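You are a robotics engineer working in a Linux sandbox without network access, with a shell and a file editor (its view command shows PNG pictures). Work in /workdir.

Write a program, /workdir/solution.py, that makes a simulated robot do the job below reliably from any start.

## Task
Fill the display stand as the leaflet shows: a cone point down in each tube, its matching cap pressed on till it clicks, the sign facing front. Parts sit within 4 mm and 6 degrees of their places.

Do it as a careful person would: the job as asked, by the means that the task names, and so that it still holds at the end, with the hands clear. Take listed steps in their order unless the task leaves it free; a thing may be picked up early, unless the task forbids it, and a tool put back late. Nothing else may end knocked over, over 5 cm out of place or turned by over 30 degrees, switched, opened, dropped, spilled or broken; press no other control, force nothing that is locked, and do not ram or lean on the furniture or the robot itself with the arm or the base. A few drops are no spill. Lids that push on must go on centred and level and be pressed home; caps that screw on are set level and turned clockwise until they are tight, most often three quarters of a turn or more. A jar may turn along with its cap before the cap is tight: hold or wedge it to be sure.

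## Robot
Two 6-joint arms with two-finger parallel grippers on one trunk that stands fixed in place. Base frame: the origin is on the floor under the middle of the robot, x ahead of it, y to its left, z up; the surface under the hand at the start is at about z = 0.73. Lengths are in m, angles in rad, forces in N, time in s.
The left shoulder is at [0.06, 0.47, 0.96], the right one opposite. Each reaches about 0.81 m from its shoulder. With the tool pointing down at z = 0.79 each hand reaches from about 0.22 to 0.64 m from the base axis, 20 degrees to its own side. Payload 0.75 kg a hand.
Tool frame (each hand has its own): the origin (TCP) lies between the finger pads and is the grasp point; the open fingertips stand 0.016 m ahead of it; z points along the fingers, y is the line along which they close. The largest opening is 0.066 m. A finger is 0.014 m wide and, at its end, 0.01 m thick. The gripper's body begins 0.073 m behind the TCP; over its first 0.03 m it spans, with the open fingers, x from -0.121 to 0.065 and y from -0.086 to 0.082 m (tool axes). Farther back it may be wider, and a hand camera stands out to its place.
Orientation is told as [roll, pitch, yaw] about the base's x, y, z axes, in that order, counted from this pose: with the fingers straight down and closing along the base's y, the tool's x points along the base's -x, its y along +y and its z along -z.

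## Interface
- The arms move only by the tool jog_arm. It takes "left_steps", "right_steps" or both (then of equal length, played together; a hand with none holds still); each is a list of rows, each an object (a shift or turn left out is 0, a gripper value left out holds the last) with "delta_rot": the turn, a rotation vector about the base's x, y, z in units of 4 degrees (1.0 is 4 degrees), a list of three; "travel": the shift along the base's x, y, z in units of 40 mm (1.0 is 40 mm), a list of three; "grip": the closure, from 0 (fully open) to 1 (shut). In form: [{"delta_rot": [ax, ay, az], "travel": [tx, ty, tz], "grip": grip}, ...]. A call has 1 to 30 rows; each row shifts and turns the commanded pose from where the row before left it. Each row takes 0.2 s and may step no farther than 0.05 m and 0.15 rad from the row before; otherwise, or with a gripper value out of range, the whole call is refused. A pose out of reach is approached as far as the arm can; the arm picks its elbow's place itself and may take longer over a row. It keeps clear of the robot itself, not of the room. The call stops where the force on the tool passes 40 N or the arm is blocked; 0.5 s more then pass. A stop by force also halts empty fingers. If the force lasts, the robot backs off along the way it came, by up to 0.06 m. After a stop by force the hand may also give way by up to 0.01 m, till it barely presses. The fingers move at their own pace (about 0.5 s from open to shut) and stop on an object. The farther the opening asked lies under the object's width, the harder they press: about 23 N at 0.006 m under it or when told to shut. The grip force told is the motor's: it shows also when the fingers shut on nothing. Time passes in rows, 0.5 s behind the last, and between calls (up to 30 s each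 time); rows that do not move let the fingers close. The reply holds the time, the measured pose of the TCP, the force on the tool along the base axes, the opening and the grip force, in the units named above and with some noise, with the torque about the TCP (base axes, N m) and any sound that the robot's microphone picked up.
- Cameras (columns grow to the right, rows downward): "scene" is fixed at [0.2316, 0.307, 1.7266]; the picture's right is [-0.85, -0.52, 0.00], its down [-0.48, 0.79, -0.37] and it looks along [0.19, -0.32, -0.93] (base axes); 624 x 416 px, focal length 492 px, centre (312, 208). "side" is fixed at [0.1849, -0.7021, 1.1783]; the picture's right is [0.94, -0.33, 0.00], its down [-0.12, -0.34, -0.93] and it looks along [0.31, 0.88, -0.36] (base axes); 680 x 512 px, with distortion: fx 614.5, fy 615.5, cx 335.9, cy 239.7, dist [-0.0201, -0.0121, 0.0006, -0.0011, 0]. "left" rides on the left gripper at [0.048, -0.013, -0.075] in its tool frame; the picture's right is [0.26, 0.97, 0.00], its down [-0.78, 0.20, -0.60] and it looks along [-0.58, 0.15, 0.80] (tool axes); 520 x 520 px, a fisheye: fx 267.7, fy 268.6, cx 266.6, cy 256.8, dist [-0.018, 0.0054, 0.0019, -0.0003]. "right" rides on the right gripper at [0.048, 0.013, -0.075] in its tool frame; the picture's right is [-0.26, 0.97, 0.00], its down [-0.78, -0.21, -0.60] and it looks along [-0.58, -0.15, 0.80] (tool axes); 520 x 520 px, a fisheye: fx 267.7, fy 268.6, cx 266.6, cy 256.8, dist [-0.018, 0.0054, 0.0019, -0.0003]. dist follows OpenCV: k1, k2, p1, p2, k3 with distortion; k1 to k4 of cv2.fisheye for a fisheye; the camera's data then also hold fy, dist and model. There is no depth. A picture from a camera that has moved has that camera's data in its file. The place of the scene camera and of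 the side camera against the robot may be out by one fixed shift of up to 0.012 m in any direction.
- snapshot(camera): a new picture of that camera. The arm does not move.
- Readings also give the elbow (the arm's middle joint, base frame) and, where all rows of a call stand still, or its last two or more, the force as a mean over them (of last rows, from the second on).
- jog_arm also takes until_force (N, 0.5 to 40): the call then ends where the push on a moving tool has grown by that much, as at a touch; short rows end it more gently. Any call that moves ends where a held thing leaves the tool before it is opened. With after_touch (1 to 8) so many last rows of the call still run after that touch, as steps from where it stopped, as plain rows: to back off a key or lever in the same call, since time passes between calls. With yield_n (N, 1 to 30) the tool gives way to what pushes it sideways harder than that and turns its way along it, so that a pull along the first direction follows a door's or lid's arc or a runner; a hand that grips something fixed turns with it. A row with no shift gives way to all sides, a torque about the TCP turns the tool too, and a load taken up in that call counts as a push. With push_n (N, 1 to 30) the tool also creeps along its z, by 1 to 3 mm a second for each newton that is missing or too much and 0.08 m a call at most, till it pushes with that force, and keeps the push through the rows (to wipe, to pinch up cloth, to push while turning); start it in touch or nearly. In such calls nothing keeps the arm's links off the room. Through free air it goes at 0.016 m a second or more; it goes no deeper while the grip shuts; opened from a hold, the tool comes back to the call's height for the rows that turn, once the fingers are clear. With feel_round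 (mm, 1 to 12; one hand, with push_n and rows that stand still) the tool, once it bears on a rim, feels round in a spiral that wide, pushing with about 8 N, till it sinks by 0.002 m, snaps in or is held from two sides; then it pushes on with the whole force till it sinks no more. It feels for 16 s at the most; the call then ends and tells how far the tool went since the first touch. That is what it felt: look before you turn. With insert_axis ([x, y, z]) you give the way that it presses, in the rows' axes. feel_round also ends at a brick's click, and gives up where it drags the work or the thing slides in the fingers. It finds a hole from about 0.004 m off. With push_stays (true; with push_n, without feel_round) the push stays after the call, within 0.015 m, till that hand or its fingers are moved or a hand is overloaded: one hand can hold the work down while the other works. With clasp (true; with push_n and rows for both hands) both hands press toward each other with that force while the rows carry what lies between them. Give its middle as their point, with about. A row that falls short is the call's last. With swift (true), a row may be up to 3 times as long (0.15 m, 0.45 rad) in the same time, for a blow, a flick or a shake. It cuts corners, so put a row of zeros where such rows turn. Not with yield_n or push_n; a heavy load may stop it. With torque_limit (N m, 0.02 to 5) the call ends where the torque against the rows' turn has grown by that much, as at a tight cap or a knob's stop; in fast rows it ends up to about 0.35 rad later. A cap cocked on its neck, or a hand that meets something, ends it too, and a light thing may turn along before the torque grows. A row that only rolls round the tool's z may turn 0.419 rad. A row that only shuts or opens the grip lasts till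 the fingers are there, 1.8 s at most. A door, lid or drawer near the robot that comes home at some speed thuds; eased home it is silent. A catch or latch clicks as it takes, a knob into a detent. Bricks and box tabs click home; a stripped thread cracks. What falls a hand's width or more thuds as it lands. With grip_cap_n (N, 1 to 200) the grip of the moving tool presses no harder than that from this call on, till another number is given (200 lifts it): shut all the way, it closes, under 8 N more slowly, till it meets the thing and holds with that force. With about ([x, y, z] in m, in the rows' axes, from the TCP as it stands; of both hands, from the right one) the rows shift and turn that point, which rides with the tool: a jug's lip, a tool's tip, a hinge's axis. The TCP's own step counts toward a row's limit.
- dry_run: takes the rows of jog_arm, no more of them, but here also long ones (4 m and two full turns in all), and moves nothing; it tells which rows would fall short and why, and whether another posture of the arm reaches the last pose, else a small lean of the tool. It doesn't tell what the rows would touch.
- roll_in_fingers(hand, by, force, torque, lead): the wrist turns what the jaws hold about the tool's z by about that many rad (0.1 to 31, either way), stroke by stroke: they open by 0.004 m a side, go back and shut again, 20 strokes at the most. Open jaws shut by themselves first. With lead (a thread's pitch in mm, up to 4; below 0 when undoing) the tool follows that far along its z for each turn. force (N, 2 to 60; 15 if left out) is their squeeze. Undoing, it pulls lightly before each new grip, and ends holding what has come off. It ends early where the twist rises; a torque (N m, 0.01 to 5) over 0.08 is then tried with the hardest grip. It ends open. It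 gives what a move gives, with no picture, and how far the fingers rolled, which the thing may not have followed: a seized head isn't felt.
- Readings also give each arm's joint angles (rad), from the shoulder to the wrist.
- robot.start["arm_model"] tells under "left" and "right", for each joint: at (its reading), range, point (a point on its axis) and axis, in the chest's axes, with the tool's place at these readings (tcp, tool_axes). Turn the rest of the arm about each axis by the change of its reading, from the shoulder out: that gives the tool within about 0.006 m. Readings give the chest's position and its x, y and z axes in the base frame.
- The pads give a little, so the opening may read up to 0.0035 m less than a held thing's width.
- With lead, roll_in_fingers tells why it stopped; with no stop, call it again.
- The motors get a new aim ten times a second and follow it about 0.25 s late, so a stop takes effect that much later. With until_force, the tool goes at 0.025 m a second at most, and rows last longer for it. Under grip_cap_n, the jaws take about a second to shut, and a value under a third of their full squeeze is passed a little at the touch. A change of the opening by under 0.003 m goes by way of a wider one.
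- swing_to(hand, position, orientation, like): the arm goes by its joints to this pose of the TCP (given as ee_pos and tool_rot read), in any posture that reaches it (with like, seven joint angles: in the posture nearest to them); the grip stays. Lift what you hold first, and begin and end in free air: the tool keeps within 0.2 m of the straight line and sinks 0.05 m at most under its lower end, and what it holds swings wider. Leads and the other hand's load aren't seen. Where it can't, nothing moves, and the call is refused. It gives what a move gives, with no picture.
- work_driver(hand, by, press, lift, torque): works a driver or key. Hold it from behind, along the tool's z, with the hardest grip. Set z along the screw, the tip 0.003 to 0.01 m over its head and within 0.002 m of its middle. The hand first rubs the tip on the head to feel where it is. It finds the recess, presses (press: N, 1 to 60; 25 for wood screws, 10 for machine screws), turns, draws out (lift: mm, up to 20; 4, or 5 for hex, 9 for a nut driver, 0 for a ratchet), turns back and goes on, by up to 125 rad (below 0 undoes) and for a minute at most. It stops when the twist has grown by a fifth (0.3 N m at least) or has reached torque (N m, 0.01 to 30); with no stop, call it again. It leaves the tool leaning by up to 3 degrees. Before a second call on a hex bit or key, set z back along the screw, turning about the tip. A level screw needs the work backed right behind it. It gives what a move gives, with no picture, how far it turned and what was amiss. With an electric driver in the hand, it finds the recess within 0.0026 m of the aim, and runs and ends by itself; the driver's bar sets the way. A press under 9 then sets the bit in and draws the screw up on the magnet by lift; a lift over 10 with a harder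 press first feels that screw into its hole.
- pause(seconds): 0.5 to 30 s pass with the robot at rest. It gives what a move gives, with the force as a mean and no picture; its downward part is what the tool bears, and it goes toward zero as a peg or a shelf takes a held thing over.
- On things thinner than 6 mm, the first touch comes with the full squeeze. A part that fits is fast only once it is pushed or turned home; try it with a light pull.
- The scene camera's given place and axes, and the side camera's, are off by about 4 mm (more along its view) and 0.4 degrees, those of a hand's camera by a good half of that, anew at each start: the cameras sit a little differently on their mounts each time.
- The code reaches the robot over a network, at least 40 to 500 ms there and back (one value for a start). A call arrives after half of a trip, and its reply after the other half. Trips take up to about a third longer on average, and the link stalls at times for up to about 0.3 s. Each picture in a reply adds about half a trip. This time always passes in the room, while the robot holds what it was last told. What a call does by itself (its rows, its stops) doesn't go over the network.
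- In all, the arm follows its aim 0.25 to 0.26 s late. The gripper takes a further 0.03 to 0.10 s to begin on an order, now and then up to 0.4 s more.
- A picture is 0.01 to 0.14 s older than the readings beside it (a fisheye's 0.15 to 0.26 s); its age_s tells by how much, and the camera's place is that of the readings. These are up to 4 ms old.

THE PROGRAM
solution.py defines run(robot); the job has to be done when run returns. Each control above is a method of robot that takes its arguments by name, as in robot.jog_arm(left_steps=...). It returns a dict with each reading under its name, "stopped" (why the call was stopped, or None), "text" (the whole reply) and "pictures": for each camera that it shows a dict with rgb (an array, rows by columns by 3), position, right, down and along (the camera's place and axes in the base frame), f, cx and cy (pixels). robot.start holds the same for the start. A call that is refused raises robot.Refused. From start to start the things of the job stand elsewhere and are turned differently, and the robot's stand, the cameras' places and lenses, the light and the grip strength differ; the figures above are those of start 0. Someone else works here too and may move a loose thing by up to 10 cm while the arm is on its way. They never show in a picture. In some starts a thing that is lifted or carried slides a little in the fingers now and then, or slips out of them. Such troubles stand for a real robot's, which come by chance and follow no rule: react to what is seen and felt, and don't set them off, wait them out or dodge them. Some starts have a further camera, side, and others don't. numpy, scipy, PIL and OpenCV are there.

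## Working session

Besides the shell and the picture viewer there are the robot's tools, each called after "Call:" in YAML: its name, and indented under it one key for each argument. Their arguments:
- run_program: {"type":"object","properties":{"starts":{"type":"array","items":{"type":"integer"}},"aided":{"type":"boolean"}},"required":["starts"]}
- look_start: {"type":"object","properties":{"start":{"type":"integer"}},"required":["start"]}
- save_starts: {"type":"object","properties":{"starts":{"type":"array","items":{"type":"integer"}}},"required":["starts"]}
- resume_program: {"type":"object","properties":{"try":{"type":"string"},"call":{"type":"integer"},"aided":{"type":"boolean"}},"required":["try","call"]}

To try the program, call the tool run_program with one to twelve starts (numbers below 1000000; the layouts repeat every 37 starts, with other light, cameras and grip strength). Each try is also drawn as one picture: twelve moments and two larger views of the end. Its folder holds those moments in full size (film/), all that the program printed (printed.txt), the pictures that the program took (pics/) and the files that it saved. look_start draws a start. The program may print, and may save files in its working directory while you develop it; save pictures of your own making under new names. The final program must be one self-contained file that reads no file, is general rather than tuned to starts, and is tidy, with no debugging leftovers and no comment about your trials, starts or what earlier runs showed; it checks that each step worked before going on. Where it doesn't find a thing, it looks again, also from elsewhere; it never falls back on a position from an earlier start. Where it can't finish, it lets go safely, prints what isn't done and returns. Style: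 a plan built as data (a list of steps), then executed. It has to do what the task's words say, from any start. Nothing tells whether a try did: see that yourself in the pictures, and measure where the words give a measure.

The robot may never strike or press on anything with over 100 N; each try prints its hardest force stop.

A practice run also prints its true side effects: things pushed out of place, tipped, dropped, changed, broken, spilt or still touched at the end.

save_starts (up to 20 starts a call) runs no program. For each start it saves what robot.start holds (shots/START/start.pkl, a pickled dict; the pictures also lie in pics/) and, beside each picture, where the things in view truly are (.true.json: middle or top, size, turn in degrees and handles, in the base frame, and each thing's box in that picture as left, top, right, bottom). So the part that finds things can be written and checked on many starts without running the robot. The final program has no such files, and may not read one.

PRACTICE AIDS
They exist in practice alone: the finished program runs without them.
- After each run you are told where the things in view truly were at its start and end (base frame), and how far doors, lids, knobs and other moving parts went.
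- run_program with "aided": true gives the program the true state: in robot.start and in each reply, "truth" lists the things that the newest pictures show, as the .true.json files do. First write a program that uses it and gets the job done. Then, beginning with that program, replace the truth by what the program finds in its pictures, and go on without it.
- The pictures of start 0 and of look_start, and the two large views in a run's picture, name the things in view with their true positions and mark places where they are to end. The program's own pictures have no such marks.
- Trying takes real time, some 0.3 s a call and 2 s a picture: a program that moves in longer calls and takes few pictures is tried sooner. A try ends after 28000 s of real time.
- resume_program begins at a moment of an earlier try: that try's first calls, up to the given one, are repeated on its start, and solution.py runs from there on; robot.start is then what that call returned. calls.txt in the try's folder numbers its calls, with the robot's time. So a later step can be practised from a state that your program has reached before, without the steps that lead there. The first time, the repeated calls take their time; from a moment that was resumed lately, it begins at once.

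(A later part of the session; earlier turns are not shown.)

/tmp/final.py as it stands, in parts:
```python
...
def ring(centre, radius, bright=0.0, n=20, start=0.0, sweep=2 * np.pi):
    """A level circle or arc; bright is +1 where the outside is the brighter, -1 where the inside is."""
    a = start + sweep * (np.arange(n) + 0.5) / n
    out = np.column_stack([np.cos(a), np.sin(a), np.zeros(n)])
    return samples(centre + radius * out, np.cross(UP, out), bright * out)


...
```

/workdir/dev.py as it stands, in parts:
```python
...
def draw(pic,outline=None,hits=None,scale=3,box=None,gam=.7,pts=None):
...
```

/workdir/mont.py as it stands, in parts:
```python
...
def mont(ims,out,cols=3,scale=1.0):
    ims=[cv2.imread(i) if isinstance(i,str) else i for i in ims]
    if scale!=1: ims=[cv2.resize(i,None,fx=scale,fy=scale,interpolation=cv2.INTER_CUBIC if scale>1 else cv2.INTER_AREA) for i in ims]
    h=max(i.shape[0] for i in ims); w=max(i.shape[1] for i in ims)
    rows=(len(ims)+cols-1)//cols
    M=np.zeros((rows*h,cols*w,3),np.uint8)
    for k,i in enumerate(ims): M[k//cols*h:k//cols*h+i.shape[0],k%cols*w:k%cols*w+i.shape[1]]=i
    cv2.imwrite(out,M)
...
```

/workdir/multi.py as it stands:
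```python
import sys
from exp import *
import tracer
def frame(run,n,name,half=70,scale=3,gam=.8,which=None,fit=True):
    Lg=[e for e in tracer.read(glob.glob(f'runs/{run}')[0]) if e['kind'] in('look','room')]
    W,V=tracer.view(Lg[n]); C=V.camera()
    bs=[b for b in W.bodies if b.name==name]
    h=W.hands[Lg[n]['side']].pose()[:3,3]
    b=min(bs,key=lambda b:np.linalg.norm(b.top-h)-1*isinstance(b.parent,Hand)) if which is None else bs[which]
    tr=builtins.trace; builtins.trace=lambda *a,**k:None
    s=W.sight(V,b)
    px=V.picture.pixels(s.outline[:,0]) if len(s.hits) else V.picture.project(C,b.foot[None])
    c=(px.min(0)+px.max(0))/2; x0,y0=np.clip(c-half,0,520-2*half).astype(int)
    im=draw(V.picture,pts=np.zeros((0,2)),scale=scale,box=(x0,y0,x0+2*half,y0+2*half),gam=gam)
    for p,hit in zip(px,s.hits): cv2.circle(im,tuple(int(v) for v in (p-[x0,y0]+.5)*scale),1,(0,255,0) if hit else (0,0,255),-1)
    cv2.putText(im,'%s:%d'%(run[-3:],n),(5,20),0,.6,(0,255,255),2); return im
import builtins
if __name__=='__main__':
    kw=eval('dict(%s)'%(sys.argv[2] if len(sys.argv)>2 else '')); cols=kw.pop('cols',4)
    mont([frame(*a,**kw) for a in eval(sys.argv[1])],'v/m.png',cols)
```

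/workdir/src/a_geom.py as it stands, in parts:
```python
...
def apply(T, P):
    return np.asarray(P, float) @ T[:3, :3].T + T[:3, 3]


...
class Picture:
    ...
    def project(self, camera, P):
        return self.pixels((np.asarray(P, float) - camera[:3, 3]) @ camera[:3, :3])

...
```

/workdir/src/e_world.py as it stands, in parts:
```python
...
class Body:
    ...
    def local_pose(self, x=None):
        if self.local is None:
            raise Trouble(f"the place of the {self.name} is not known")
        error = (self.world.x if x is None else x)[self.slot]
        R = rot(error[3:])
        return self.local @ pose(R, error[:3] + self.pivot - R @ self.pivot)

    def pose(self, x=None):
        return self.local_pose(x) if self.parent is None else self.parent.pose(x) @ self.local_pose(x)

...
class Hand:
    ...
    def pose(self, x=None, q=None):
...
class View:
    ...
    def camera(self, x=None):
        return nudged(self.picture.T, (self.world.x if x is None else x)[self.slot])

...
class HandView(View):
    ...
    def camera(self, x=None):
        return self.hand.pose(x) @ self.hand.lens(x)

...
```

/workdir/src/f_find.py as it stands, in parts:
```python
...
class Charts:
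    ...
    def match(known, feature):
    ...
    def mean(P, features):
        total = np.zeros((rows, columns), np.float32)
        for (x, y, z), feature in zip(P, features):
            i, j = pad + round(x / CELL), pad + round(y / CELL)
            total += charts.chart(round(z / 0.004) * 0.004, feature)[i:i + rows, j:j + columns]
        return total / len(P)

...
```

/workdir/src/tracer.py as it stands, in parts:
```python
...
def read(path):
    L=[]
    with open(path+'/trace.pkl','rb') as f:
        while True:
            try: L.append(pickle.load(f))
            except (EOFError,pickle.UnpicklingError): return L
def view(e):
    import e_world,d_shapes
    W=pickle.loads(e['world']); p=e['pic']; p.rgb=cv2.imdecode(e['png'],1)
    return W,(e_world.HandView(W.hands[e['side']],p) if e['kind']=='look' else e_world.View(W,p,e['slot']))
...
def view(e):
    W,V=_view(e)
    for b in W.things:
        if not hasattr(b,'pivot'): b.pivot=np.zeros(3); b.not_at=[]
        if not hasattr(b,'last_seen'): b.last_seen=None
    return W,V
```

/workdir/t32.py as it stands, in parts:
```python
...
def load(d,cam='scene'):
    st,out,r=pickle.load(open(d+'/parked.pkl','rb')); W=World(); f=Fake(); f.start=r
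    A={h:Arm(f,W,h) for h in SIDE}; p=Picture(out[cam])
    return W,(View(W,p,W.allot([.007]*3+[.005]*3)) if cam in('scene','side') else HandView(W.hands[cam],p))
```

View /workdir/v/m.png

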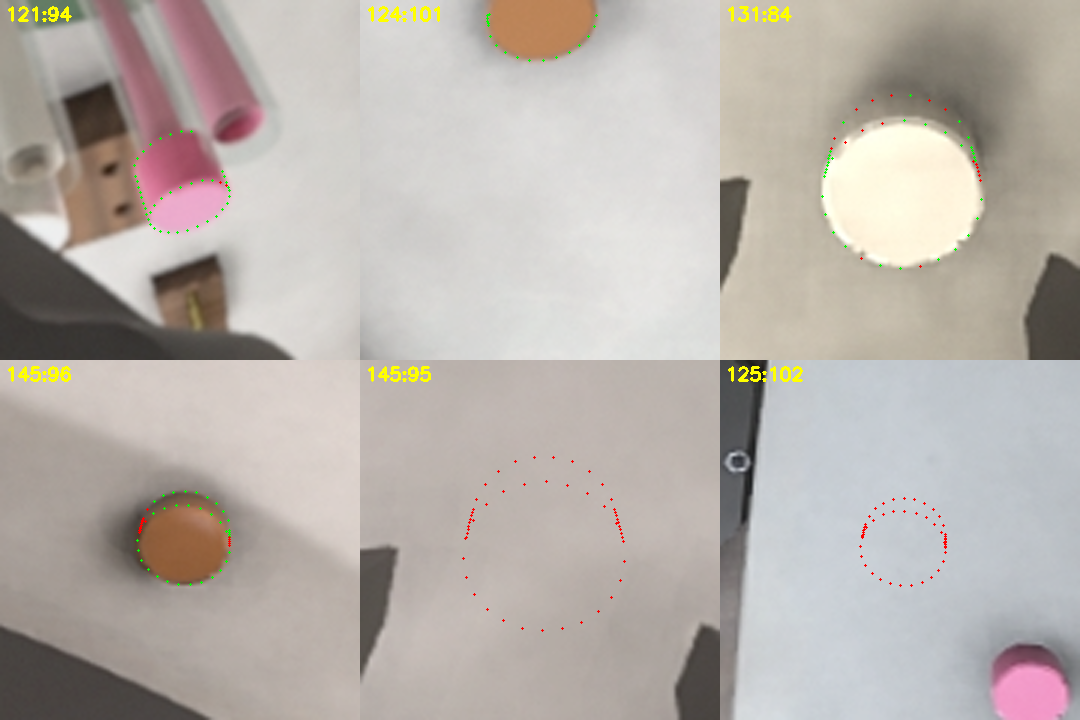

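```bash
cd /workdir; python multi.py "[('020*121',94,'pink cap'),('020*121',106,'pink cap')]" "half=60,scale=3,cols=3,which=1"; f() { grep -v "^    stand 0.[89]\|^    stand 1\|rack [01]\.[890]\|holder" | cut -c1-150; }; sed -n '/== stand a tube in hole 1/,$p' runs/020_start132/log.txt | f | head -120
```

```text
== stand a tube in hole 1 (t54)
fetch tube cost 0.58 left tilt 35 at [ -0.   0. 103.] (t54)
   move l t63 miss 0.4 -0.2 0.8 w33.0
  look 7 left
    tube 0.81(0.84)/54 s0.9 x 0.1 -0.1 0.3 1.6 0.9 -0.0
   move l t66 miss -1.0 -0.6 0.9 w33.0
   jaws 18.0 F 19.3
   move l t71 miss -0.4 2.1 -2.1 w18.0
   move l t75 miss -0.9 -1.0 2.4 w18.0
  look 8 left
    tube 0.55(0.54)/60 s0.7 x 0.3 0.0 -0.1 4.2 -13.7 0.0
    SLID [ -56.    1.   16.  -14. -608.    5.] tube 0.74(0.74)/53 s0.8 x -0.6 -0.1 -0.1 2.4 -6.7 0.0
TROUBLE the tube has slid in the fingers (t75)
fetch tube cost 4.61 left tilt 1 at [ 0.  0. 99.] > right tilt 90 at [ 0.  0. 53.] > left tilt 35 at [  0.   0. 103.] (t75)
  look 9 left
    tube 0.67(0.66)/52 s0.4 x -0.6 -0.1 -0.1 3.2 -6.9 0.0
   move l t86 miss 1.7 -0.1 0.6 w18.0
  look 10 left
    tube 0.40(0.43)/52 s0.7 x -0.6 -0.1 -0.0 3.9 -7.3 0.0
   move r t95 miss -0.5 -0.4 -3.1 w66.1
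  look 11 right
    tube 0.40(0.40)/40 s2.8 x -0.7 -0.1 0.1 4.0 -6.3 0.0
    SLID [ 7.  0. -0. -2. 69. -1.] tube 0.57(0.58)/49 s0.9 x -0.4 0.0 0.1 0.5 9.6 -0.0
    SLID [ 8. -0. -0.  1. 66.  1.] tube 0.59(0.59)/49 s0.6 x -0.3 0.0 -0.0 -0.6 -6.2 -0.0
   move r t101 miss -0.4 -0.6 -0.8 w33.2
  look 12 right
    tube 0.08(0.08)/39 s0.2 x -0.3 0.0 -0.0 -0.1 -7.9 -0.0
   jaws 33.2 F 0.0
   move r t109 miss 1.2 0.1 -0.5 w33.2
TROUBLE the tube is not seen in the other hand (t109)
fetch tube cost 4.84 left tilt 4 at [ 2.  0. 99.] > right tilt 100 at [-0.  0. 53.] > left tilt 35 at [  0.   0. 103.] (t109)
  look 13 left
    tube 0.57(0.59)/53 s0.7 x -0.3 0.0 0.1 5.1 -6.2 -0.0
   move r t118 miss 1.7 0.7 0.8 w33.2
   move l t120 miss -0.4 -0.3 -1.2 w18.0
  look 14 left
    tube 0.54(0.55)/52 s1.8 x 0.4 0.1 0.3 7.6 -18.4 -0.0
   move r t128 miss 1.2 -0.2 -1.6 w66.1
  look 15 right
    tube 0.42(0.41)/53 s0.9 x -0.3 0.0 -0.1 0.1 -7.1 -0.0
   jaws 33.0 F 0.2
   move r t136 miss 0.4 -0.1 1.2 w33.0
TROUBLE the tube is not seen in the other hand (t136)
fetch tube cost 4.84 left tilt 4 at [ 2.  0. 99.] > right tilt 100 at [-0.  0. 53.] > left tilt 35 at [  0.   0. 103.] (t136)
  look 16 left
    tube 0.56(0.57)/52 s2.0 x 0.5 -0.0 0.1 9.2 -19.9 -0.0
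   move r t147 miss 0.5 0.9 0.3 w33.0
   move l t148 miss -0.2 0.0 2.2 w18.0
  look 17 left
    tube 0.52(0.52)/52 s2.4 x 0.7 -0.1 0.2 11.4 -21.3 0.0
   move r t157 miss 0.5 -1.5 -1.5 w66.0
  look 18 right
    tube 0.30(0.28)/53 s1.5 x -0.1 0.0 0.0 4.7 -1.8 0.0
    SLID [ -8.   2.  12. -14. -42.   1.] tube 0.59(0.55)/54 s0.8 x 0.1 -0.0 -0.2 6.0 -3.0 0.0
   move r t164 miss -1.0 -1.2 -0.6 w33.0
  look 19 right
    tube 0.11(0.09)/54 s1.0 x 0.1 -0.0 0.0 4.6 -0.5 -0.0
    SLID [ 58.  -2. -28.  13. 574.  -9.] tube 0.93(0.95)/42 s0.7 x -0.1 -0.0 0.1 -4.8 0.6 0.0
   move r t170 miss 5.7 -3.1 4.1 w32.9
   jaws 0.0 F 14.1
   jaws 33.1 F 0.2
   jaws 33.1 F 0.5
   move r t177 miss -3.1 2.8 -2.2 w33.1
TROUBLE the jaws have missed the tube (t177)
fetch tube cost 0.13 left tilt 34 at [  1.   0. 101.] (t177)
   move r t182 miss 0.2 1.8 -1.2 w33.1
   move l t186 miss -0.5 -0.5 -0.5 w18.0
  look 20 left
    tube 0.59(0.63)/58 s2.0 x 0.1 0.1 0.2 10.2 5.2 -0.0
    SLID [ 26.   2.  -8. -13. 199.   8.] tube 0.82(0.83)/57 s0.1 x 0.0 -0.0 -0.0 1.2 0.9 0.0
   move l t189 miss 0.3 -0.3 1.7 w18.0
   move l t191 miss 0.8 0.8 -2.4 w17.9
  look 21 left
    tube 0.53(0.53)/57 s0.8 x -0.1 -0.1 -0.0 2.2 1.1 0.0
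   move l t197 miss -0.2 -0.5 0.2 w17.9
  look 22 left
    tube 0.60(0.61)/57 s0.8 x 0.2 -0.0 -0.0 0.4 3.5 -0.0
    SLID [-1. -1. -4.  6. 33. -7.] tube 0.84(0.87)/55 s0.4 x 0.1 0.1 0.0 -2.1 2.7 -0.0
   move l t202 miss 0.2 -0.2 5.3 T w17.9
tube entered [ 0.6 -0.8 18.1] mouth 27.8 inside 12.8 aside [-0.8  0.4  0. ] slant [-0.64  0.14  0.  ] (t202)
  look 23 left
    tube 0.75(0.78)/44 s0.8 x 0.2 0.1 0.0 -3.8 4.5 -0.0
    SLID [-1. -1. -6.  6. 47. -8.] tube 0.90(0.89)/48 s0.5 x 0.3 0.1 0.0 -2.0 3.7 -0.0
seen [-2.9 -0.3 23.2] (t202)
TROUBLE the tube has missed its hole (t202)
   move l t206 miss -0.2 0.5 -0.3 w17.9
== set down what is still held (t206)
   move l t210 miss 0.8 0.8 -1.5 w17.9
  look 24 left
    tube 0.65(0.67)/60 s0.6 x 0.4 0.1 -0.0 -3.0 9.9 -0.0
   move l t217 miss 0.0 -0.4 -0.9 T w17.9
   jaws 32.8 F 0.2
   move l t221 miss -0.7 -0.8 -0.8 w32.8
== take the hands clear (t221)
   move l t222 miss 0.0 -0.7 -0.2 w32.8
   move l t228 miss -1.2 -1.5 -0.6 w32.8
```

View /workdir/v/m.png

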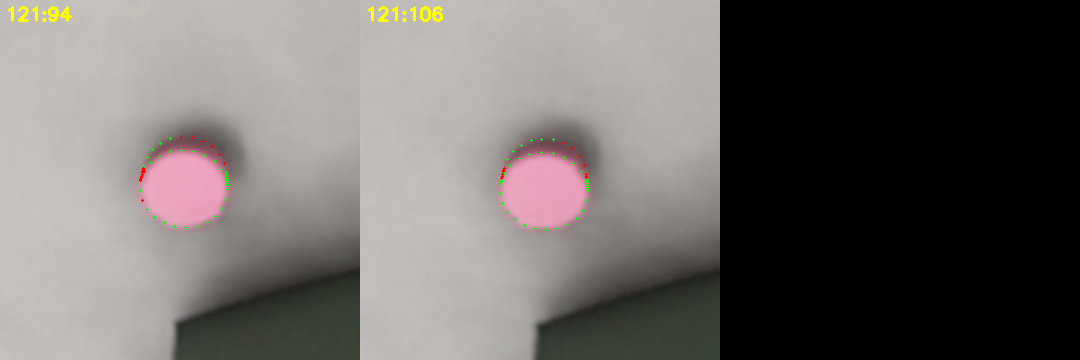

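```bash
cd /workdir; f() { grep -v "^    stand 0.[89]\|^    stand 1\|rack [01]\.[890]\|holder\|move" | cut -c1-130; }; for s in 124 125 129 134 148; do echo "--- $s"; f < runs/020_start$s/log.txt | grep -B8 "TROUBLE the tube"; done
```

```text
--- 124
    SLID [ 1.  0.  1. -0.  9.  0.] tube 0.87(0.87)/60 s0.2 x 0.1 0.1 -0.0 -0.4 0.9 0.0
  look 15 left
    tube 0.98(0.98)/60 s0.6 x -0.2 0.0 0.1 -0.7 -1.1 0.0
tube entered [-0.  -0.1 13.7] mouth 27.8 inside 12.8 aside [-0.6  0.6  0. ] slant [-0.47  0.35  0.  ] (t134)
  look 16 left
    tube 0.93(0.95)/46 s0.5 x -0.3 -0.0 0.1 -0.2 -1.8 0.0
    SLID [ -6.  -1. -15.   5.  36.  -4.] tube 0.90(0.91)/63 s0.6 x 0.0 0.1 0.2 -3.6 2.3 0.0
seen [-2.2  1.7 29.3] (t134)
TROUBLE the tube has missed its hole (t134)
--
  look 18 left
    tube 0.62(0.65)/61 s0.7 x 0.5 0.1 -0.1 -1.4 5.8 -0.0
    SLID [-3. -0. -5.  3. 26. -2.] tube 0.81(0.79)/64 s0.2 x -0.0 0.1 0.0 -0.8 -0.7 0.0
    SLID [-3. -0. -8.  7. 55. -6.] tube 0.88(0.87)/64 s1.4 x 0.6 0.2 -0.0 -4.6 -23.2 0.0
  look 19 left
    tube 0.41(0.45)/64 s0.6 x 0.6 0.3 0.0 -4.1 -23.7 0.0
    SLID [ 0.  0. -2. -1. 12.  2.] tube 0.74(0.74)/50 s0.2 x 0.0 0.0 0.0 -0.1 0.5 0.0
    SLID [  5.   1.  16. -11. -85.   9.] tube 0.90(0.90)/60 s0.1 x 0.0 -0.0 -0.0 1.1 -0.1 -0.0
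TROUBLE the tube has slid in the fingers (t150)
--- 125
    tube 0.68(0.70)/60 s1.1 x 0.3 0.2 0.6 5.0 -8.4 0.0
    SLID [ -0.   1.  11.  -5. -47.   4.] tube 0.79(0.80)/58 s0.5 x 0.2 0.1 -0.1 -0.1 0.3 0.0
  look 31 left
    tube 0.60(0.64)/58 s0.9 x 0.4 0.2 -0.4 -1.2 2.4 0.0
    SLID [ 0.  0.  2. -0. 35. -0.] tube 0.86(0.88)/58 s0.8 x 0.7 0.0 0.2 0.6 8.3 -0.0
  look 32 left
    tube 0.64(0.67)/58 s0.4 x 0.7 0.0 0.2 0.4 9.2 0.0
    SLID [-0.  0. -3. -2. 38.  1.] tube 0.78(0.78)/59 s0.4 x 0.3 -0.0 -0.1 0.0 2.3 -0.0
TROUBLE the tube has slid in the fingers (t220)
--- 129
    SLID [ -2.  -0.   6.   4. -25.  -1.] tube 0.70(0.69)/56 s0.2 x 0.1 0.0 -0.1 -0.6 -0.1 0.0
  look 9 left
    tube 0.54(0.57)/56 s0.7 x -0.2 0.0 0.1 0.0 -1.6 -0.0
    SLID [ 0. -0. -2. -0. 33.  0.] tube 0.66(0.66)/56 s0.6 x 0.4 -0.1 -0.3 -0.3 2.1 -0.0
    SLID [-0.  0.  4. -3. 45.  1.] tube 0.71(0.73)/58 s0.4 x 0.2 0.0 0.2 -0.5 2.2 0.0
  look 10 left
    tube 0.64(0.66)/58 s0.9 x 0.5 0.0 -0.1 -0.1 3.8 0.0
    SLID [ -0.   0.   5.  -4. -10.   1.] tube 0.77(0.77)/57 s0.5 x 0.1 -0.0 0.5 0.4 2.6 -0.0
TROUBLE the tube has slid in the fingers (t79)
--- 134
  look 33 right
    tube 0.75(0.79)/59 s0.4 x -0.4 0.1 -0.1 -1.9 -1.6 -0.0
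    SLID [ -3.  -0.  -1.   4. -19.  -3.] tube 0.93(0.93)/58 s0.3 x -0.1 0.1 0.1 -1.2 -1.2 -0.0
tube entered [ 2.9  1.  17.6] mouth 27.8 inside 12.8 aside [-0.7 -0.4  0. ] slant [-0.57 -0.26  0.  ] (t249)
  look 34 right
    tube 0.77(0.76)/44 s0.9 x -0.2 0.1 0.1 -1.5 -0.3 -0.0
    SLID [  1.   1. -10.  -9.  94.   8.] tube 0.90(0.89)/51 s1.1 x 0.4 -0.2 -0.0 5.1 12.1 0.0
seen [-3.1 -1.7 23.6] (t249)
TROUBLE the tube has missed its hole (t249)
--
tube entered [ 3.5 -3.  26.3] mouth 27.8 inside 12.8 aside [-0.9 -1.1  0. ] slant [-0.69  0.1   0.  ] (t393)
  look 53 left
    tube 0.76(0.76)/38 s0.4 x -0.0 0.0 0.0 -0.3 0.5 0.0
tube entered [ 3.  -0.5 26.3] mouth 27.8 inside 12.8 aside [-0.6  1.3  0. ] slant [-0.69  0.1   0.  ] (t402)
  look 54 left
    tube 0.74(0.74)/38 s1.2 x -0.1 0.0 0.0 1.7 -1.7 0.0
    SLID [  -6.    1.   15.   -7. -170.   11.] tube 0.88(0.88)/51 s0.4 x 0.1 -0.0 -0.1 1.4 9.1 -0.0
tube entered [ 5.4 -0.7 21.4] mouth 27.8 inside 12.8 aside [ 1.8 -0.2  0. ] slant [-0.69  0.1   0.  ] (t411)
TROUBLE the tube catches on the rim (t411)
--
  look 63 left
    tube 0.25(0.23)/52 s1.0 x -0.1 -0.1 -0.3 0.9 -1.4 -0.0
  look 64 right
    tube 0.22(0.22)/51 s1.1 x 0.0 0.2 0.4 -1.7 -0.3 -0.0
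  look 65 right
    tube 0.31(0.29)/52 s1.3 x 0.2 0.3 -0.0 -2.1 1.0 0.0
  look 66 right
    tube 0.13(0.14)/47 s0.9 x -0.2 0.0 0.2 -0.2 -1.5 -0.0
TROUBLE the tube is not in its place (t478)
--- 148
    tube 0.84(0.85)/55 s1.0 x 0.2 -0.1 0.4 4.3 -3.7 -0.0
    SLID [ 0.  0. -2. -1. -9.  0.] tube 0.93(0.93)/55 s0.1 x -0.1 -0.0 0.0 0.1 -0.4 0.0
tube entered [ 0.7  0.  14.1] mouth 27.8 inside 12.8 aside [-0.5  0.7  0. ] slant [-0.31  0.28  0.  ] (t283)
  look 42 left
    cone rack 0.79(0.72)/63 s0.9 x 3.2 -2.3 -0.0 -0.0 -0.0 -25.6
    tube 0.79(0.80)/39 s0.8 x -0.1 -0.0 0.0 -0.8 -0.6 0.0
    SLID [ -4.  -1. -13.   5.  -9.  -2.] tube 0.84(0.87)/45 s0.4 x -0.2 0.1 0.0 -1.2 -4.2 -0.0
seen [ 0.5  0.5 26.9] (t283)
TROUBLE the tube has missed its hole (t283)
```

```bash
cd /workdir; python multi.py "[('020*132',8,'tube'),('020*124',16,'tube'),('020*124',18,'tube'),('020*125',31,'tube'),('020*129',9,'tube'),('020*134',34,'tube')]" "half=80,scale=3,cols=3"
```

```text
(no output)
```

View /workdir/v/m.png

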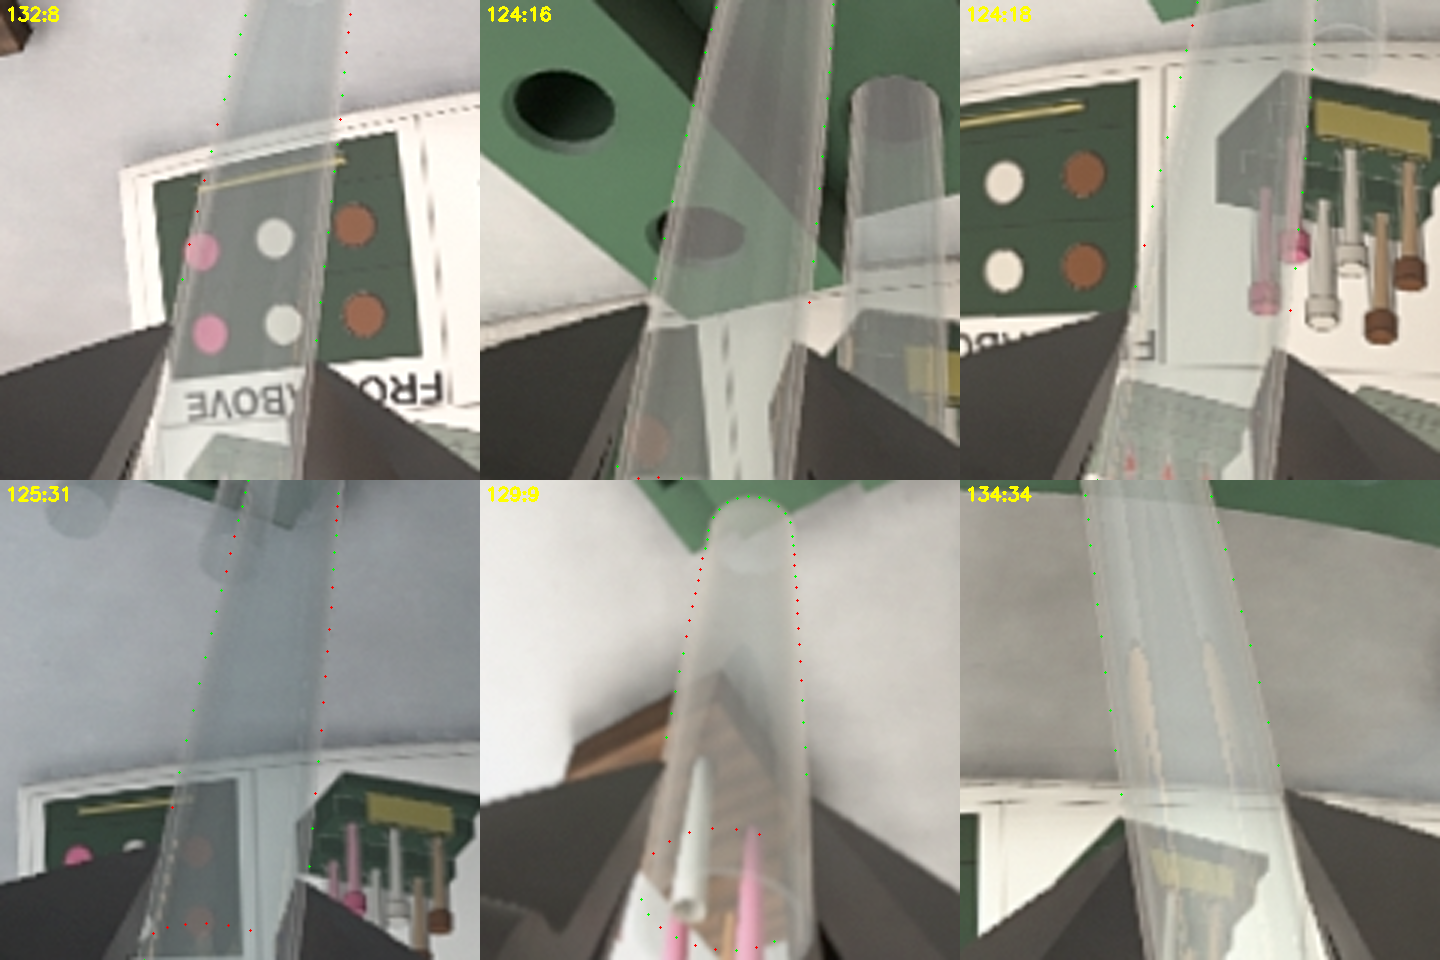

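```bash
cd /workdir; cat > held.py <<'EOF'
from exp import *
import tracer,builtins,pickle
def looks(run,name='tube'):
    """(carry index, look index in carry, entry) for looks with a held part"""
    out=[]; k=-1; last=None
    for e in tracer.read(run):
        if e['kind']!='look': continue
        W=pickle.loads(e['world']); b=[(i,b) for i,b in enumerate(W.things) if isinstance(b.parent,Hand) and b.name==name and b.parent.side==e['side']]
        if not b: continue
        if b[0][0]!=last: k+=1; j=0; last=b[0][0]
        out.append((k,j,b[0][0],e)); j+=1
    return out
if __name__=='__main__':
    D={}
    for run in sorted(glob.glob('runs/019*')+glob.glob('runs/020*')):
        D[run]=looks(run)
    pickle.dump(D,open('/tmp/held_tube.pkl','wb')); print(sum(map(len,D.values())))
EOF
python held.py; cat > t58.py <<'EOF'
from held import *
builtins.trace=lambda *a,**k:None
D=pickle.load(open('/tmp/held_tube.pkl','rb')); ims=[]
for run,L in D.items():
    k,j,i,e=[l for l in L if l[1]==0][-1]
    W,V=tracer.view(e); b=W.things[i]; C=V.camera()
    px=V.picture.project(C,apply(b.pose(),ring(TUBE.height*UP,.0095,n=24)[:,0])); c=px.mean(0)
    x0,y0=np.clip(c-60,0,400).astype(int)
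    im=draw(V.picture,pts=px,scale=2,box=(x0,y0,x0+120,y0+120),gam=.9); cv2.putText(im,'%s:%d t%d y%d'%(run[-3:],e['n'],np.degrees(np.arccos(-b.local_pose()[2,2])),c[1]),(3,15),0,.5,(0,255,255),1); ims.append(im)
mont(ims,'v/m.png',6)
EOF
python t58.py
```

```text
458
```

View /workdir/v/m.png

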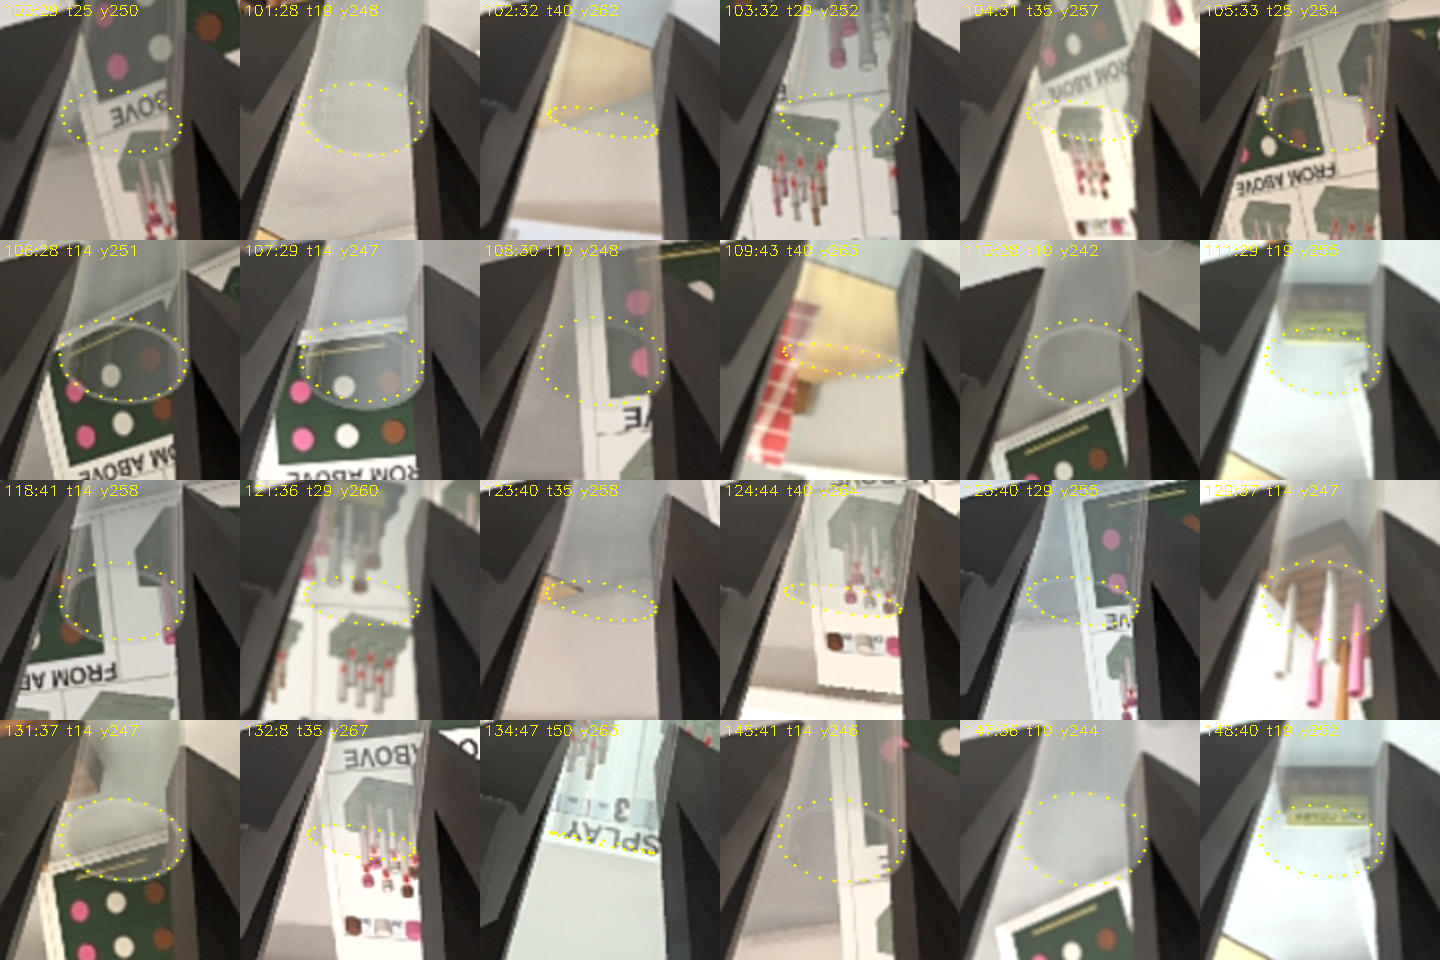

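```bash
cd /workdir; for d in runs/019* runs/020*; do grep -h "SLID" $d/log.txt | grep -v "tube" | sed "s/^ *SLID/${d: -3}/" | cut -c1-80; done | awk '{l=$0; gsub(/[\[\]]/," ",l); split(l,a," "); m=sqrt(a[2]^2+a[4]^2); if (m>2.9) print $0}' | head -70; grep -h SLID runs/019*/log.txt runs/020*/log.txt | grep -c tube;  grep -h SLID runs/019*/log.txt runs/020*/log.txt | grep -vc tube
```

```text
100 [-2. -2. -6. 15. -4. -8.] cone 0.86/59 s0.2 x 0.1 0.0 -0.0 -1.1 1.5 0.0
100 [  0.  -0.   6.  -1. -14.   0.] cone 0.95/60 s0.5 x 0.2 -0.1 -0.1 1.1 1.7 -0
100 [ -4.  -1.  -1.   6. -24.  -2.] cone 1.00/57 s0.3 x 0.2 -0.1 -0.1 0.2 1.0 -0
101 [ -7.  -0. -12.   3.  52.  -3.] cone 0.95/64 s0.3 x 0.2 0.0 0.0 -0.9 3.4 0.0
101 [  2.   1.  11.  -6. -44.   6.] cone 0.93/61 s0.2 x 0.2 0.0 -0.0 0.2 0.8 0.0
103 [ -1.  -3.  -5.  21.  25. -14.] cone 0.84/58 s1.8 x 1.3 -0.1 -0.3 -11.1 4.8 
103 [-2. -0.  3.  2. -7. -1.] cone 0.97/60 s0.3 x 0.2 -0.1 -0.1 0.4 1.6 -0.0
104 [ 1.  1. -3. -7. 83.  8.] pink cap 0.93/28 s0.7 x -0.3 0.2 0.0 4.1 0.7 -0.0
105 [ -8.   2.   3. -19. -75.   7.] cone 0.93/56 s0.3 x -0.0 -0.1 0.0 1.9 -0.1 -
105 [ -5.  -0.  -1.   5. -47.  -0.] cone 0.93/55 s0.3 x -0.1 0.1 0.1 -0.8 -1.1 0
106 [ -3.   1.  -2. -15. -42.   7.] cone 0.86/57 s0.2 x -0.0 -0.0 0.0 1.8 -0.1 0
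106 [ -3.  -2.   2.  13. -18.  -5.] cone 0.96/56 s0.2 x 0.2 -0.0 -0.1 -1.2 1.1 -
107 [ -3.  -2.  -1.  15. -24.  -7.] cone 0.98/55 s1.3 x 0.6 -0.2 -0.2 -5.0 -26.9
108 [ -5.  -2.  -1.  10. -24.  -4.] cone 1.00/57 s0.7 x 0.3 -0.2 -0.2 1.2 1.9 -0
109 [-2.  0. -6. -6.  3.  4.] cone 0.90/52 s0.3 x 0.0 -0.1 -0.0 1.4 0.4 -0.0
109 [  0.  -1.   7.   5. -15.  -3.] cone 0.89/53 s0.3 x 0.2 -0.1 -0.1 0.1 1.3 -0
109 [ 5. -2. -4. 10. 64. -6.] cone 0.90/52 s0.5 x 0.3 -0.1 -0.1 0.3 2.1 -0.0
109 [ -3.  -1.   2.   4. -42.  -4.] cone 0.81/53 s0.2 x -0.1 0.0 0.0 -0.6 -1.7 -
118 [ -3.  -2.  -1.  12. -22.  -4.] cone 0.98(0.99)/50 s1.6 x 0.5 -0.3 -0.1 -5.7
124 [-4.  2. -2. -9. -4. 19.] cone 1.00(1.00)/47 s0.5 x 0.2 -0.1 0.0 2.6 3.4 0.0
124 [ -6.  -0.   6.  -1. -73.   2.] cone 0.90(0.92)/62 s0.3 x 0.0 -0.1 0.0 2.1 0
124 [ -3.   1.   3.  -3. -32.   4.] cone 0.98(0.99)/61 s0.0 x -0.0 0.0 0.0 0.1 -
124 [ -3.  -0.  -2.   5. -13.  -5.] cone 0.98(0.98)/55 s0.2 x -0.0 0.1 0.0 -0.9 
129 [-3. -1. -3.  1. -2. -0.] cone 0.98(0.99)/55 s0.5 x 0.2 -0.1 -0.2 0.7 1.3 -0
131 [ 5.  1. -4. -7. 47.  6.] cone 0.92(0.91)/60 s0.3 x -0.2 0.0 0.1 0.5 -1.9 -0
131 [-1. -0. -4.  2. 10. -5.] sign 0.84(0.92)/94 s0.7 x 0.3 0.0 0.0 1.6 -0.5 0.0
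147 [ -8.  -1.   6.  10. -84.  -6.] cone 0.93(0.94)/58 s0.1 x -0.0 0.0 0.0 -0.7 
147 [ -8.  -1.   6.  10. -84.  -6.] cone 0.95(0.95)/58 s0.4 x -0.1 -0.0 0.0 -1.7
147 [  8.  -3. -13.  27. 159. -22.] cone 0.92(0.93)/62 s2.7 x -1.3 -0.1 0.1 -23.
147 [-2. -0.  3. -2.  6.  0.] sign 0.84(0.92)/77 s0.7 x -0.2 0.0 -0.1 -0.7 -1.0 
148 [  7.   1.  -3. -13.  65.   5.] cone 0.96(0.96)/56 s0.1 x 0.0 -0.0 -0.0 0.7 
148 [ -5.   0.  -1.   1. -81.  -1.] sign 0.77(0.86)/97 s1.5 x -0.0 -0.1 -0.0 0.3
148 [ 3. -0.  6.  8. 68.  3.] sign 0.96(0.98)/81 s0.6 x 0.0 -0.1 -0.5 1.5 -5.0 -
148 [ 1.  0.  3.  3. 10.  1.] sign 0.98(0.99)/81 s0.5 x 0.2 -0.1 -0.3 1.0 0.5 -0
220
82
```

```bash
cd /workdir; cat > stats.py <<'EOF'
import re,sys,glob
for d in sorted(glob.glob('runs/%s*'%sys.argv[1])):
    o={}; cur=None
    for l in open(d+'/log.txt'):
        m=re.match(r'fetch (?:\w+ )?(\w+) cost \S+ .*?(\w)\w+ tilt (\d+) at [^>]*$',l)
        if m: cur=o.setdefault(m[1],[]); cur.append(m[2]+m[3]+('H' if '>' in l else ''))
        elif ' entered ' in l: cur[-1]+='.'
        elif l.startswith('TROUBLE') and cur: cur[-1]+='!'
    print(d[-3:],' | '.join(' '.join(re.sub(r'(?<![.])\.(?![.!])','',x) for x in v) for v in o.values()))
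EOF
python stats.py 020; sed -n '/== stand a tube in hole 4/,/not in its place/p' runs/020_start134/log.txt | grep -v "^    stand 0.[89]\|^    stand 1\|rack [01]\.[890]\|holder" | cut -c1-130 | head -100
```

```text
118 l10 l10 l10 l10! l10.. l15 l15 | r40 l30 r20 l40 l35 r30 | l0 l0 l25 l0 l25! l25! l25! l25 l25 | r0
121 l15 l15 l20 l20 l25 l30... | l30 r25 r20 l40 l35 r30 | l0 l0 r15 l20! l20! l20! l20! l20!
123 l25 l25.. l25 l30 l35.. l35 | r60 l35 l40 l45 l40 l45 | l15 l5 l0 l20 l15 l5 | r25
124 l45.. l35.! l37! l36 l30... l55 l45 l40 | r65 l35 l35 r50.. l45 l40 | l40 l30 l20 r45! r45! r40.. l40 l30.. | l70H...
125 l40 l40 l40 l30 l35! l37 l30 | l55 l45 r40 r60 r45 r35 | r30 l30 l30 l20 l20! l20 l20 | r40H..
129 l15! l16 l15 l15 l15 l15 l15 | r15 r10 r10 r25 r20 r20 | l0..... l0 l5... l0 l25 l30 | r10
131 l15 l15 l15 l15.. l15 l15.. | r55 l40 r35 l45 r45 r35 | l5 l0! l0 l5 l0 l0 l0 | r25H
132 l35! l35H! l35H! l35H! l34.!
134 l50 l40.. l35.. r40H.! r44.. l55 l50.......! l56.!
145 l10.... l10.... l10 l15 l10 l15... | r40 l25 r20 l30 l30 r20 | l0 l0 l0! l25! l25.. l0 l0 l0 | r15.......! r17
147 l20 l20 l20 l15 l10 l10 | l30 l30 l30 l35.! l34 l35 r40 | l10.... l10 l5 l0 l0 l0 | r25H
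148 l20.... l15.. l15.. l30 l25 l20.! l19 | r45 l40 r30 r35 r30 r20.. | l10 l5 l5 l20 l15 l10.. | l20H.!
== stand a tube in hole 4 (t331)
fetch tube cost 1.42 left tilt 50 at [  0.   0. 103.] (t331)
   move l t333 miss -0.8 -0.5 -0.8 w32.9
   move l t336 miss 0.3 0.6 0.2 w32.9
  look 46 left
    stand 0.00(0.00)/0 s0.0 x 8.2 3.0 0.0 0.0 -0.0 -56.5
    tube 0.83(0.88)/54 s0.7 x -0.0 -0.0 0.2 -0.8 0.7 -0.0
   move l t340 miss 0.1 -0.1 -1.1 w32.9
   jaws 17.9 F 19.9
   move l t346 miss -0.1 0.6 2.8 w17.9
   move l t349 miss -0.9 0.6 -0.8 w17.9
  look 47 left
    stand 0.00(0.00)/0 s0.0 x 8.1 3.0 0.0 0.0 -0.0 -56.3
    tube 0.84(0.85)/64 s1.1 x 0.8 -0.1 0.2 3.9 12.7 -0.0
    SLID [ 0.  0. -0. -2. 32.  3.] tube 0.91(0.90)/64 s0.2 x 0.2 -0.0 -0.0 0.4 1.5 -0.0
   move l t352 miss 1.9 0.8 1.2 w17.9
  look 48 left
    tube 0.69(0.70)/52 s0.5 x 0.3 0.0 0.0 -0.4 2.1 0.0
    SLID [-0.  1.  1. -2.  1.  3.] tube 0.83(0.83)/52 s0.5 x 0.4 0.0 0.0 -0.2 4.0 -0.0
    SLID [ -22.    1.    6.   -5. -127.    6.] tube 0.88(0.86)/56 s0.7 x 0.5 0.1 -0.0 0.0 0.7 0.0
   move l t358 miss 6.0 -2.6 27.0 T w17.9
tube entered [10.6 -4.3 40.5] mouth 27.8 inside 12.8 aside [-0.7  0.1  0. ] slant [-0.69  0.1   0.  ] (t358)
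   move l t360 miss 1.1 0.5 0.0 w17.8
  look 49 left
    tube rack 0.78(0.82)/195 s1.1 x 2.0 -1.9 -0.0 0.0 0.0 10.4
    tube 0.38(0.40)/52 s0.9 x 0.8 0.1 0.0 0.4 -0.3 0.0
    SLID [ 24.  -0. -13.   2. 246.  -2.] tube 0.70(0.70)/37 s0.1 x 0.0 -0.0 0.1 0.0 1.1 -0.0
    SLID [ 26.  -1. -16.  10. 294. -12.] tube 0.76(0.76)/37 s0.4 x -0.2 0.1 -0.1 -2.6 -3.0 0.0
   move l t370 miss 1.1 -2.6 19.4 T w17.8
tube entered [ 3.5 -3.7 32.4] mouth 27.8 inside 12.8 aside [-2.   0.3  0. ] slant [-0.69  0.1   0.  ] (t370)
   move l t372 miss -0.7 -0.1 0.2 w17.5
  look 50 left
    tube 0.70(0.70)/37 s0.7 x -0.0 0.1 -0.1 -3.8 -1.7 0.0
   move l t379 miss 2.5 -2.6 19.1 T w17.6
tube entered [ 5.5 -3.9 32.3] mouth 27.8 inside 12.8 aside [ 0.6 -0.   0. ] slant [-0.69  0.1   0.  ] (t379)
   move l t381 miss -0.6 0.3 -0.2 w17.7
  look 51 left
    tube 0.53(0.53)/38 s2.4 x 0.0 0.1 0.2 1.6 0.5 0.0
    SLID [ 9.  1. -8. -3. 82.  6.] tube 0.81(0.81)/37 s0.5 x -0.4 0.0 -0.1 3.0 -6.9 0.0
   move l t386 miss 1.8 -2.1 15.6 T w17.9
tube entered [ 4.  -3.3 28.6] mouth 27.8 inside 12.8 aside [-3.3  0.5  0. ] slant [-0.69  0.1   0.  ] (t386)
   move l t388 miss -0.1 0.4 -0.2 w17.8
  look 52 left
    tube 0.34(0.34)/38 s1.4 x -0.3 0.1 -0.1 -0.2 -6.7 0.0
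    SLID [  1.  -0.   4.   0. -14.  -1.] tube 0.86(0.86)/37 s0.2 x 0.1 0.0 0.0 -0.6 0.2 0.0
   move l t393 miss 1.5 -2.0 13.3 T w18.1
tube entered [ 3.5 -3.  26.3] mouth 27.8 inside 12.8 aside [-0.9 -1.1  0. ] slant [-0.69  0.1   0.  ] (t393)
   move l t395 miss 1.0 0.7 0.6 w17.8
  look 53 left
    tube 0.76(0.76)/38 s0.4 x -0.0 0.0 0.0 -0.3 0.5 0.0
   move l t402 miss 1.3 -0.2 13.4 T w17.8
tube entered [ 3.  -0.5 26.3] mouth 27.8 inside 12.8 aside [-0.6  1.3  0. ] slant [-0.69  0.1   0.  ] (t402)
   move l t404 miss -0.1 -0.6 0.1 w17.8
  look 54 left
    tube 0.74(0.74)/38 s1.2 x -0.1 0.0 0.0 1.7 -1.7 0.0
    SLID [  -6.    1.   15.   -7. -170.   11.] tube 0.88(0.88)/51 s0.4 x 0.1 -0.0 -0.1 1.4 9.1 -0.0
   move l t411 miss 3.3 -0.9 8.5 T w17.6
tube entered [ 5.4 -0.7 21.4] mouth 27.8 inside 12.8 aside [ 1.8 -0.2  0. ] slant [-0.69  0.1   0.  ] (t411)
TROUBLE the tube catches on the rim (t411)
   move l t414 miss -0.7 -0.8 -1.1 w17.6
fetch tube cost 0.51 left tilt 56 at [ -5.  -1. 106.] (t414)
   move l t418 miss 1.0 0.5 3.3 w17.6
  look 55 left
    tube 0.30(0.32)/61 s1.8 x 0.5 -0.1 -0.2 7.2 -0.4 -0.0
    SLID [ 13.   1. -15.  -5. 146.   8.] tube 0.72(0.72)/40 s2.0 x -0.6 0.4 -0.1 13.5 8.5 0.0
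   move l t425 miss 0.4 0.6 -2.1 w17.6
  look 56 left
    stand 0.00(0.00)/0 s0.0 x 7.1 2.7 0.0 0.0 -0.0 -50.1
    tube 0.68(0.68)/41 s0.9 x -0.9 0.4 -0.2 11.1 8.8 0.0
    SLID [  9.  -0.   3.   3. -11.  -6.] tube 0.86(0.86)/49 s1.4 x -0.1 0.1 1.4 -2.2 5.4 -0.0
   move l t428 miss 0.0 0.8 -0.3 w17.6
   move l t429 miss 0.8 1.0 -1.1 w17.6
  look 57 left
    stand 0.00(0.00)/0 s0.0 x 7.1 2.7 0.0 0.0 -0.0 -50.1
    tube 0.76(0.76)/41 s0.1 x -0.1 0.1 1.4 -2.2 5.9 -0.0
    SLID [ 3. -0. -0.  2. 20. -1.] tube 0.89(0.90)/46 s0.3 x -0.1 0.0 -0.1 0.7 -8.6 0.0
    SLID [ 0. -0. -0. -1.  0. -1.] tube 0.92(0.92)/49 s0.2 x 0.1 0.0 -0.0 -0.3 3.3 -0.0
   move l t433 miss 0.8 -0.8 -0.4 w17.6
  look 58 left
    tube 0.65(0.66)/49 s0.3 x 0.2 0.0 -0.0 -0.8 5.9 -0.0
    SLID [-1. -0. -3.  2. 29. -4.] tube 0.88(0.88)/40 s0.5 x 0.2 0.0 -0.0 -2.3 12.4 -0.0
   move l t438 miss 0.7 -0.2 -0.3 T w17.6
tube entered [ 0.7  0.3 12.5] mouth 27.8 inside 12.8 aside [-0.1  0.8  0. ] slant [-0.28  0.64  0.  ] (t438)
  look 59 left
    tube 0.95(0.95)/37 s0.6 x 0.3 0.1 -0.0 -3.7 13.1 0.0
seen [ 1.  -0.4 12.9] (t438)
   move l t440 miss 1.8 -1.3 11.3 T w17.8
down [ 2.6 -3.2 11.5] (t440)
   heard thud stopped None
   jaws 32.8 F 0.1
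   move l t443 miss -0.2 -0.4 -1.1 w32.8
  look 60 left
    tube 0.20(0.23)/46 s0.5 x -0.0 0.1 0.0 -0.9 -0.1 0.0
   move l t445 miss -0.0 -0.1 -0.7 w32.8
   move l t449 miss 1.4 0.6 -0.5 w65.5
  look 61 left
    tube 0.06(0.07)/52 s0.8 x -0.1 0.2 0.1 -1.5 -0.8 0.0
   move l t453 miss -0.1 0.8 1.1 w65.5
  look 62 left
    tube 0.06(0.07)/49 s0.9 x 0.3 -0.1 0.0 0.3 1.3 -0.0
```

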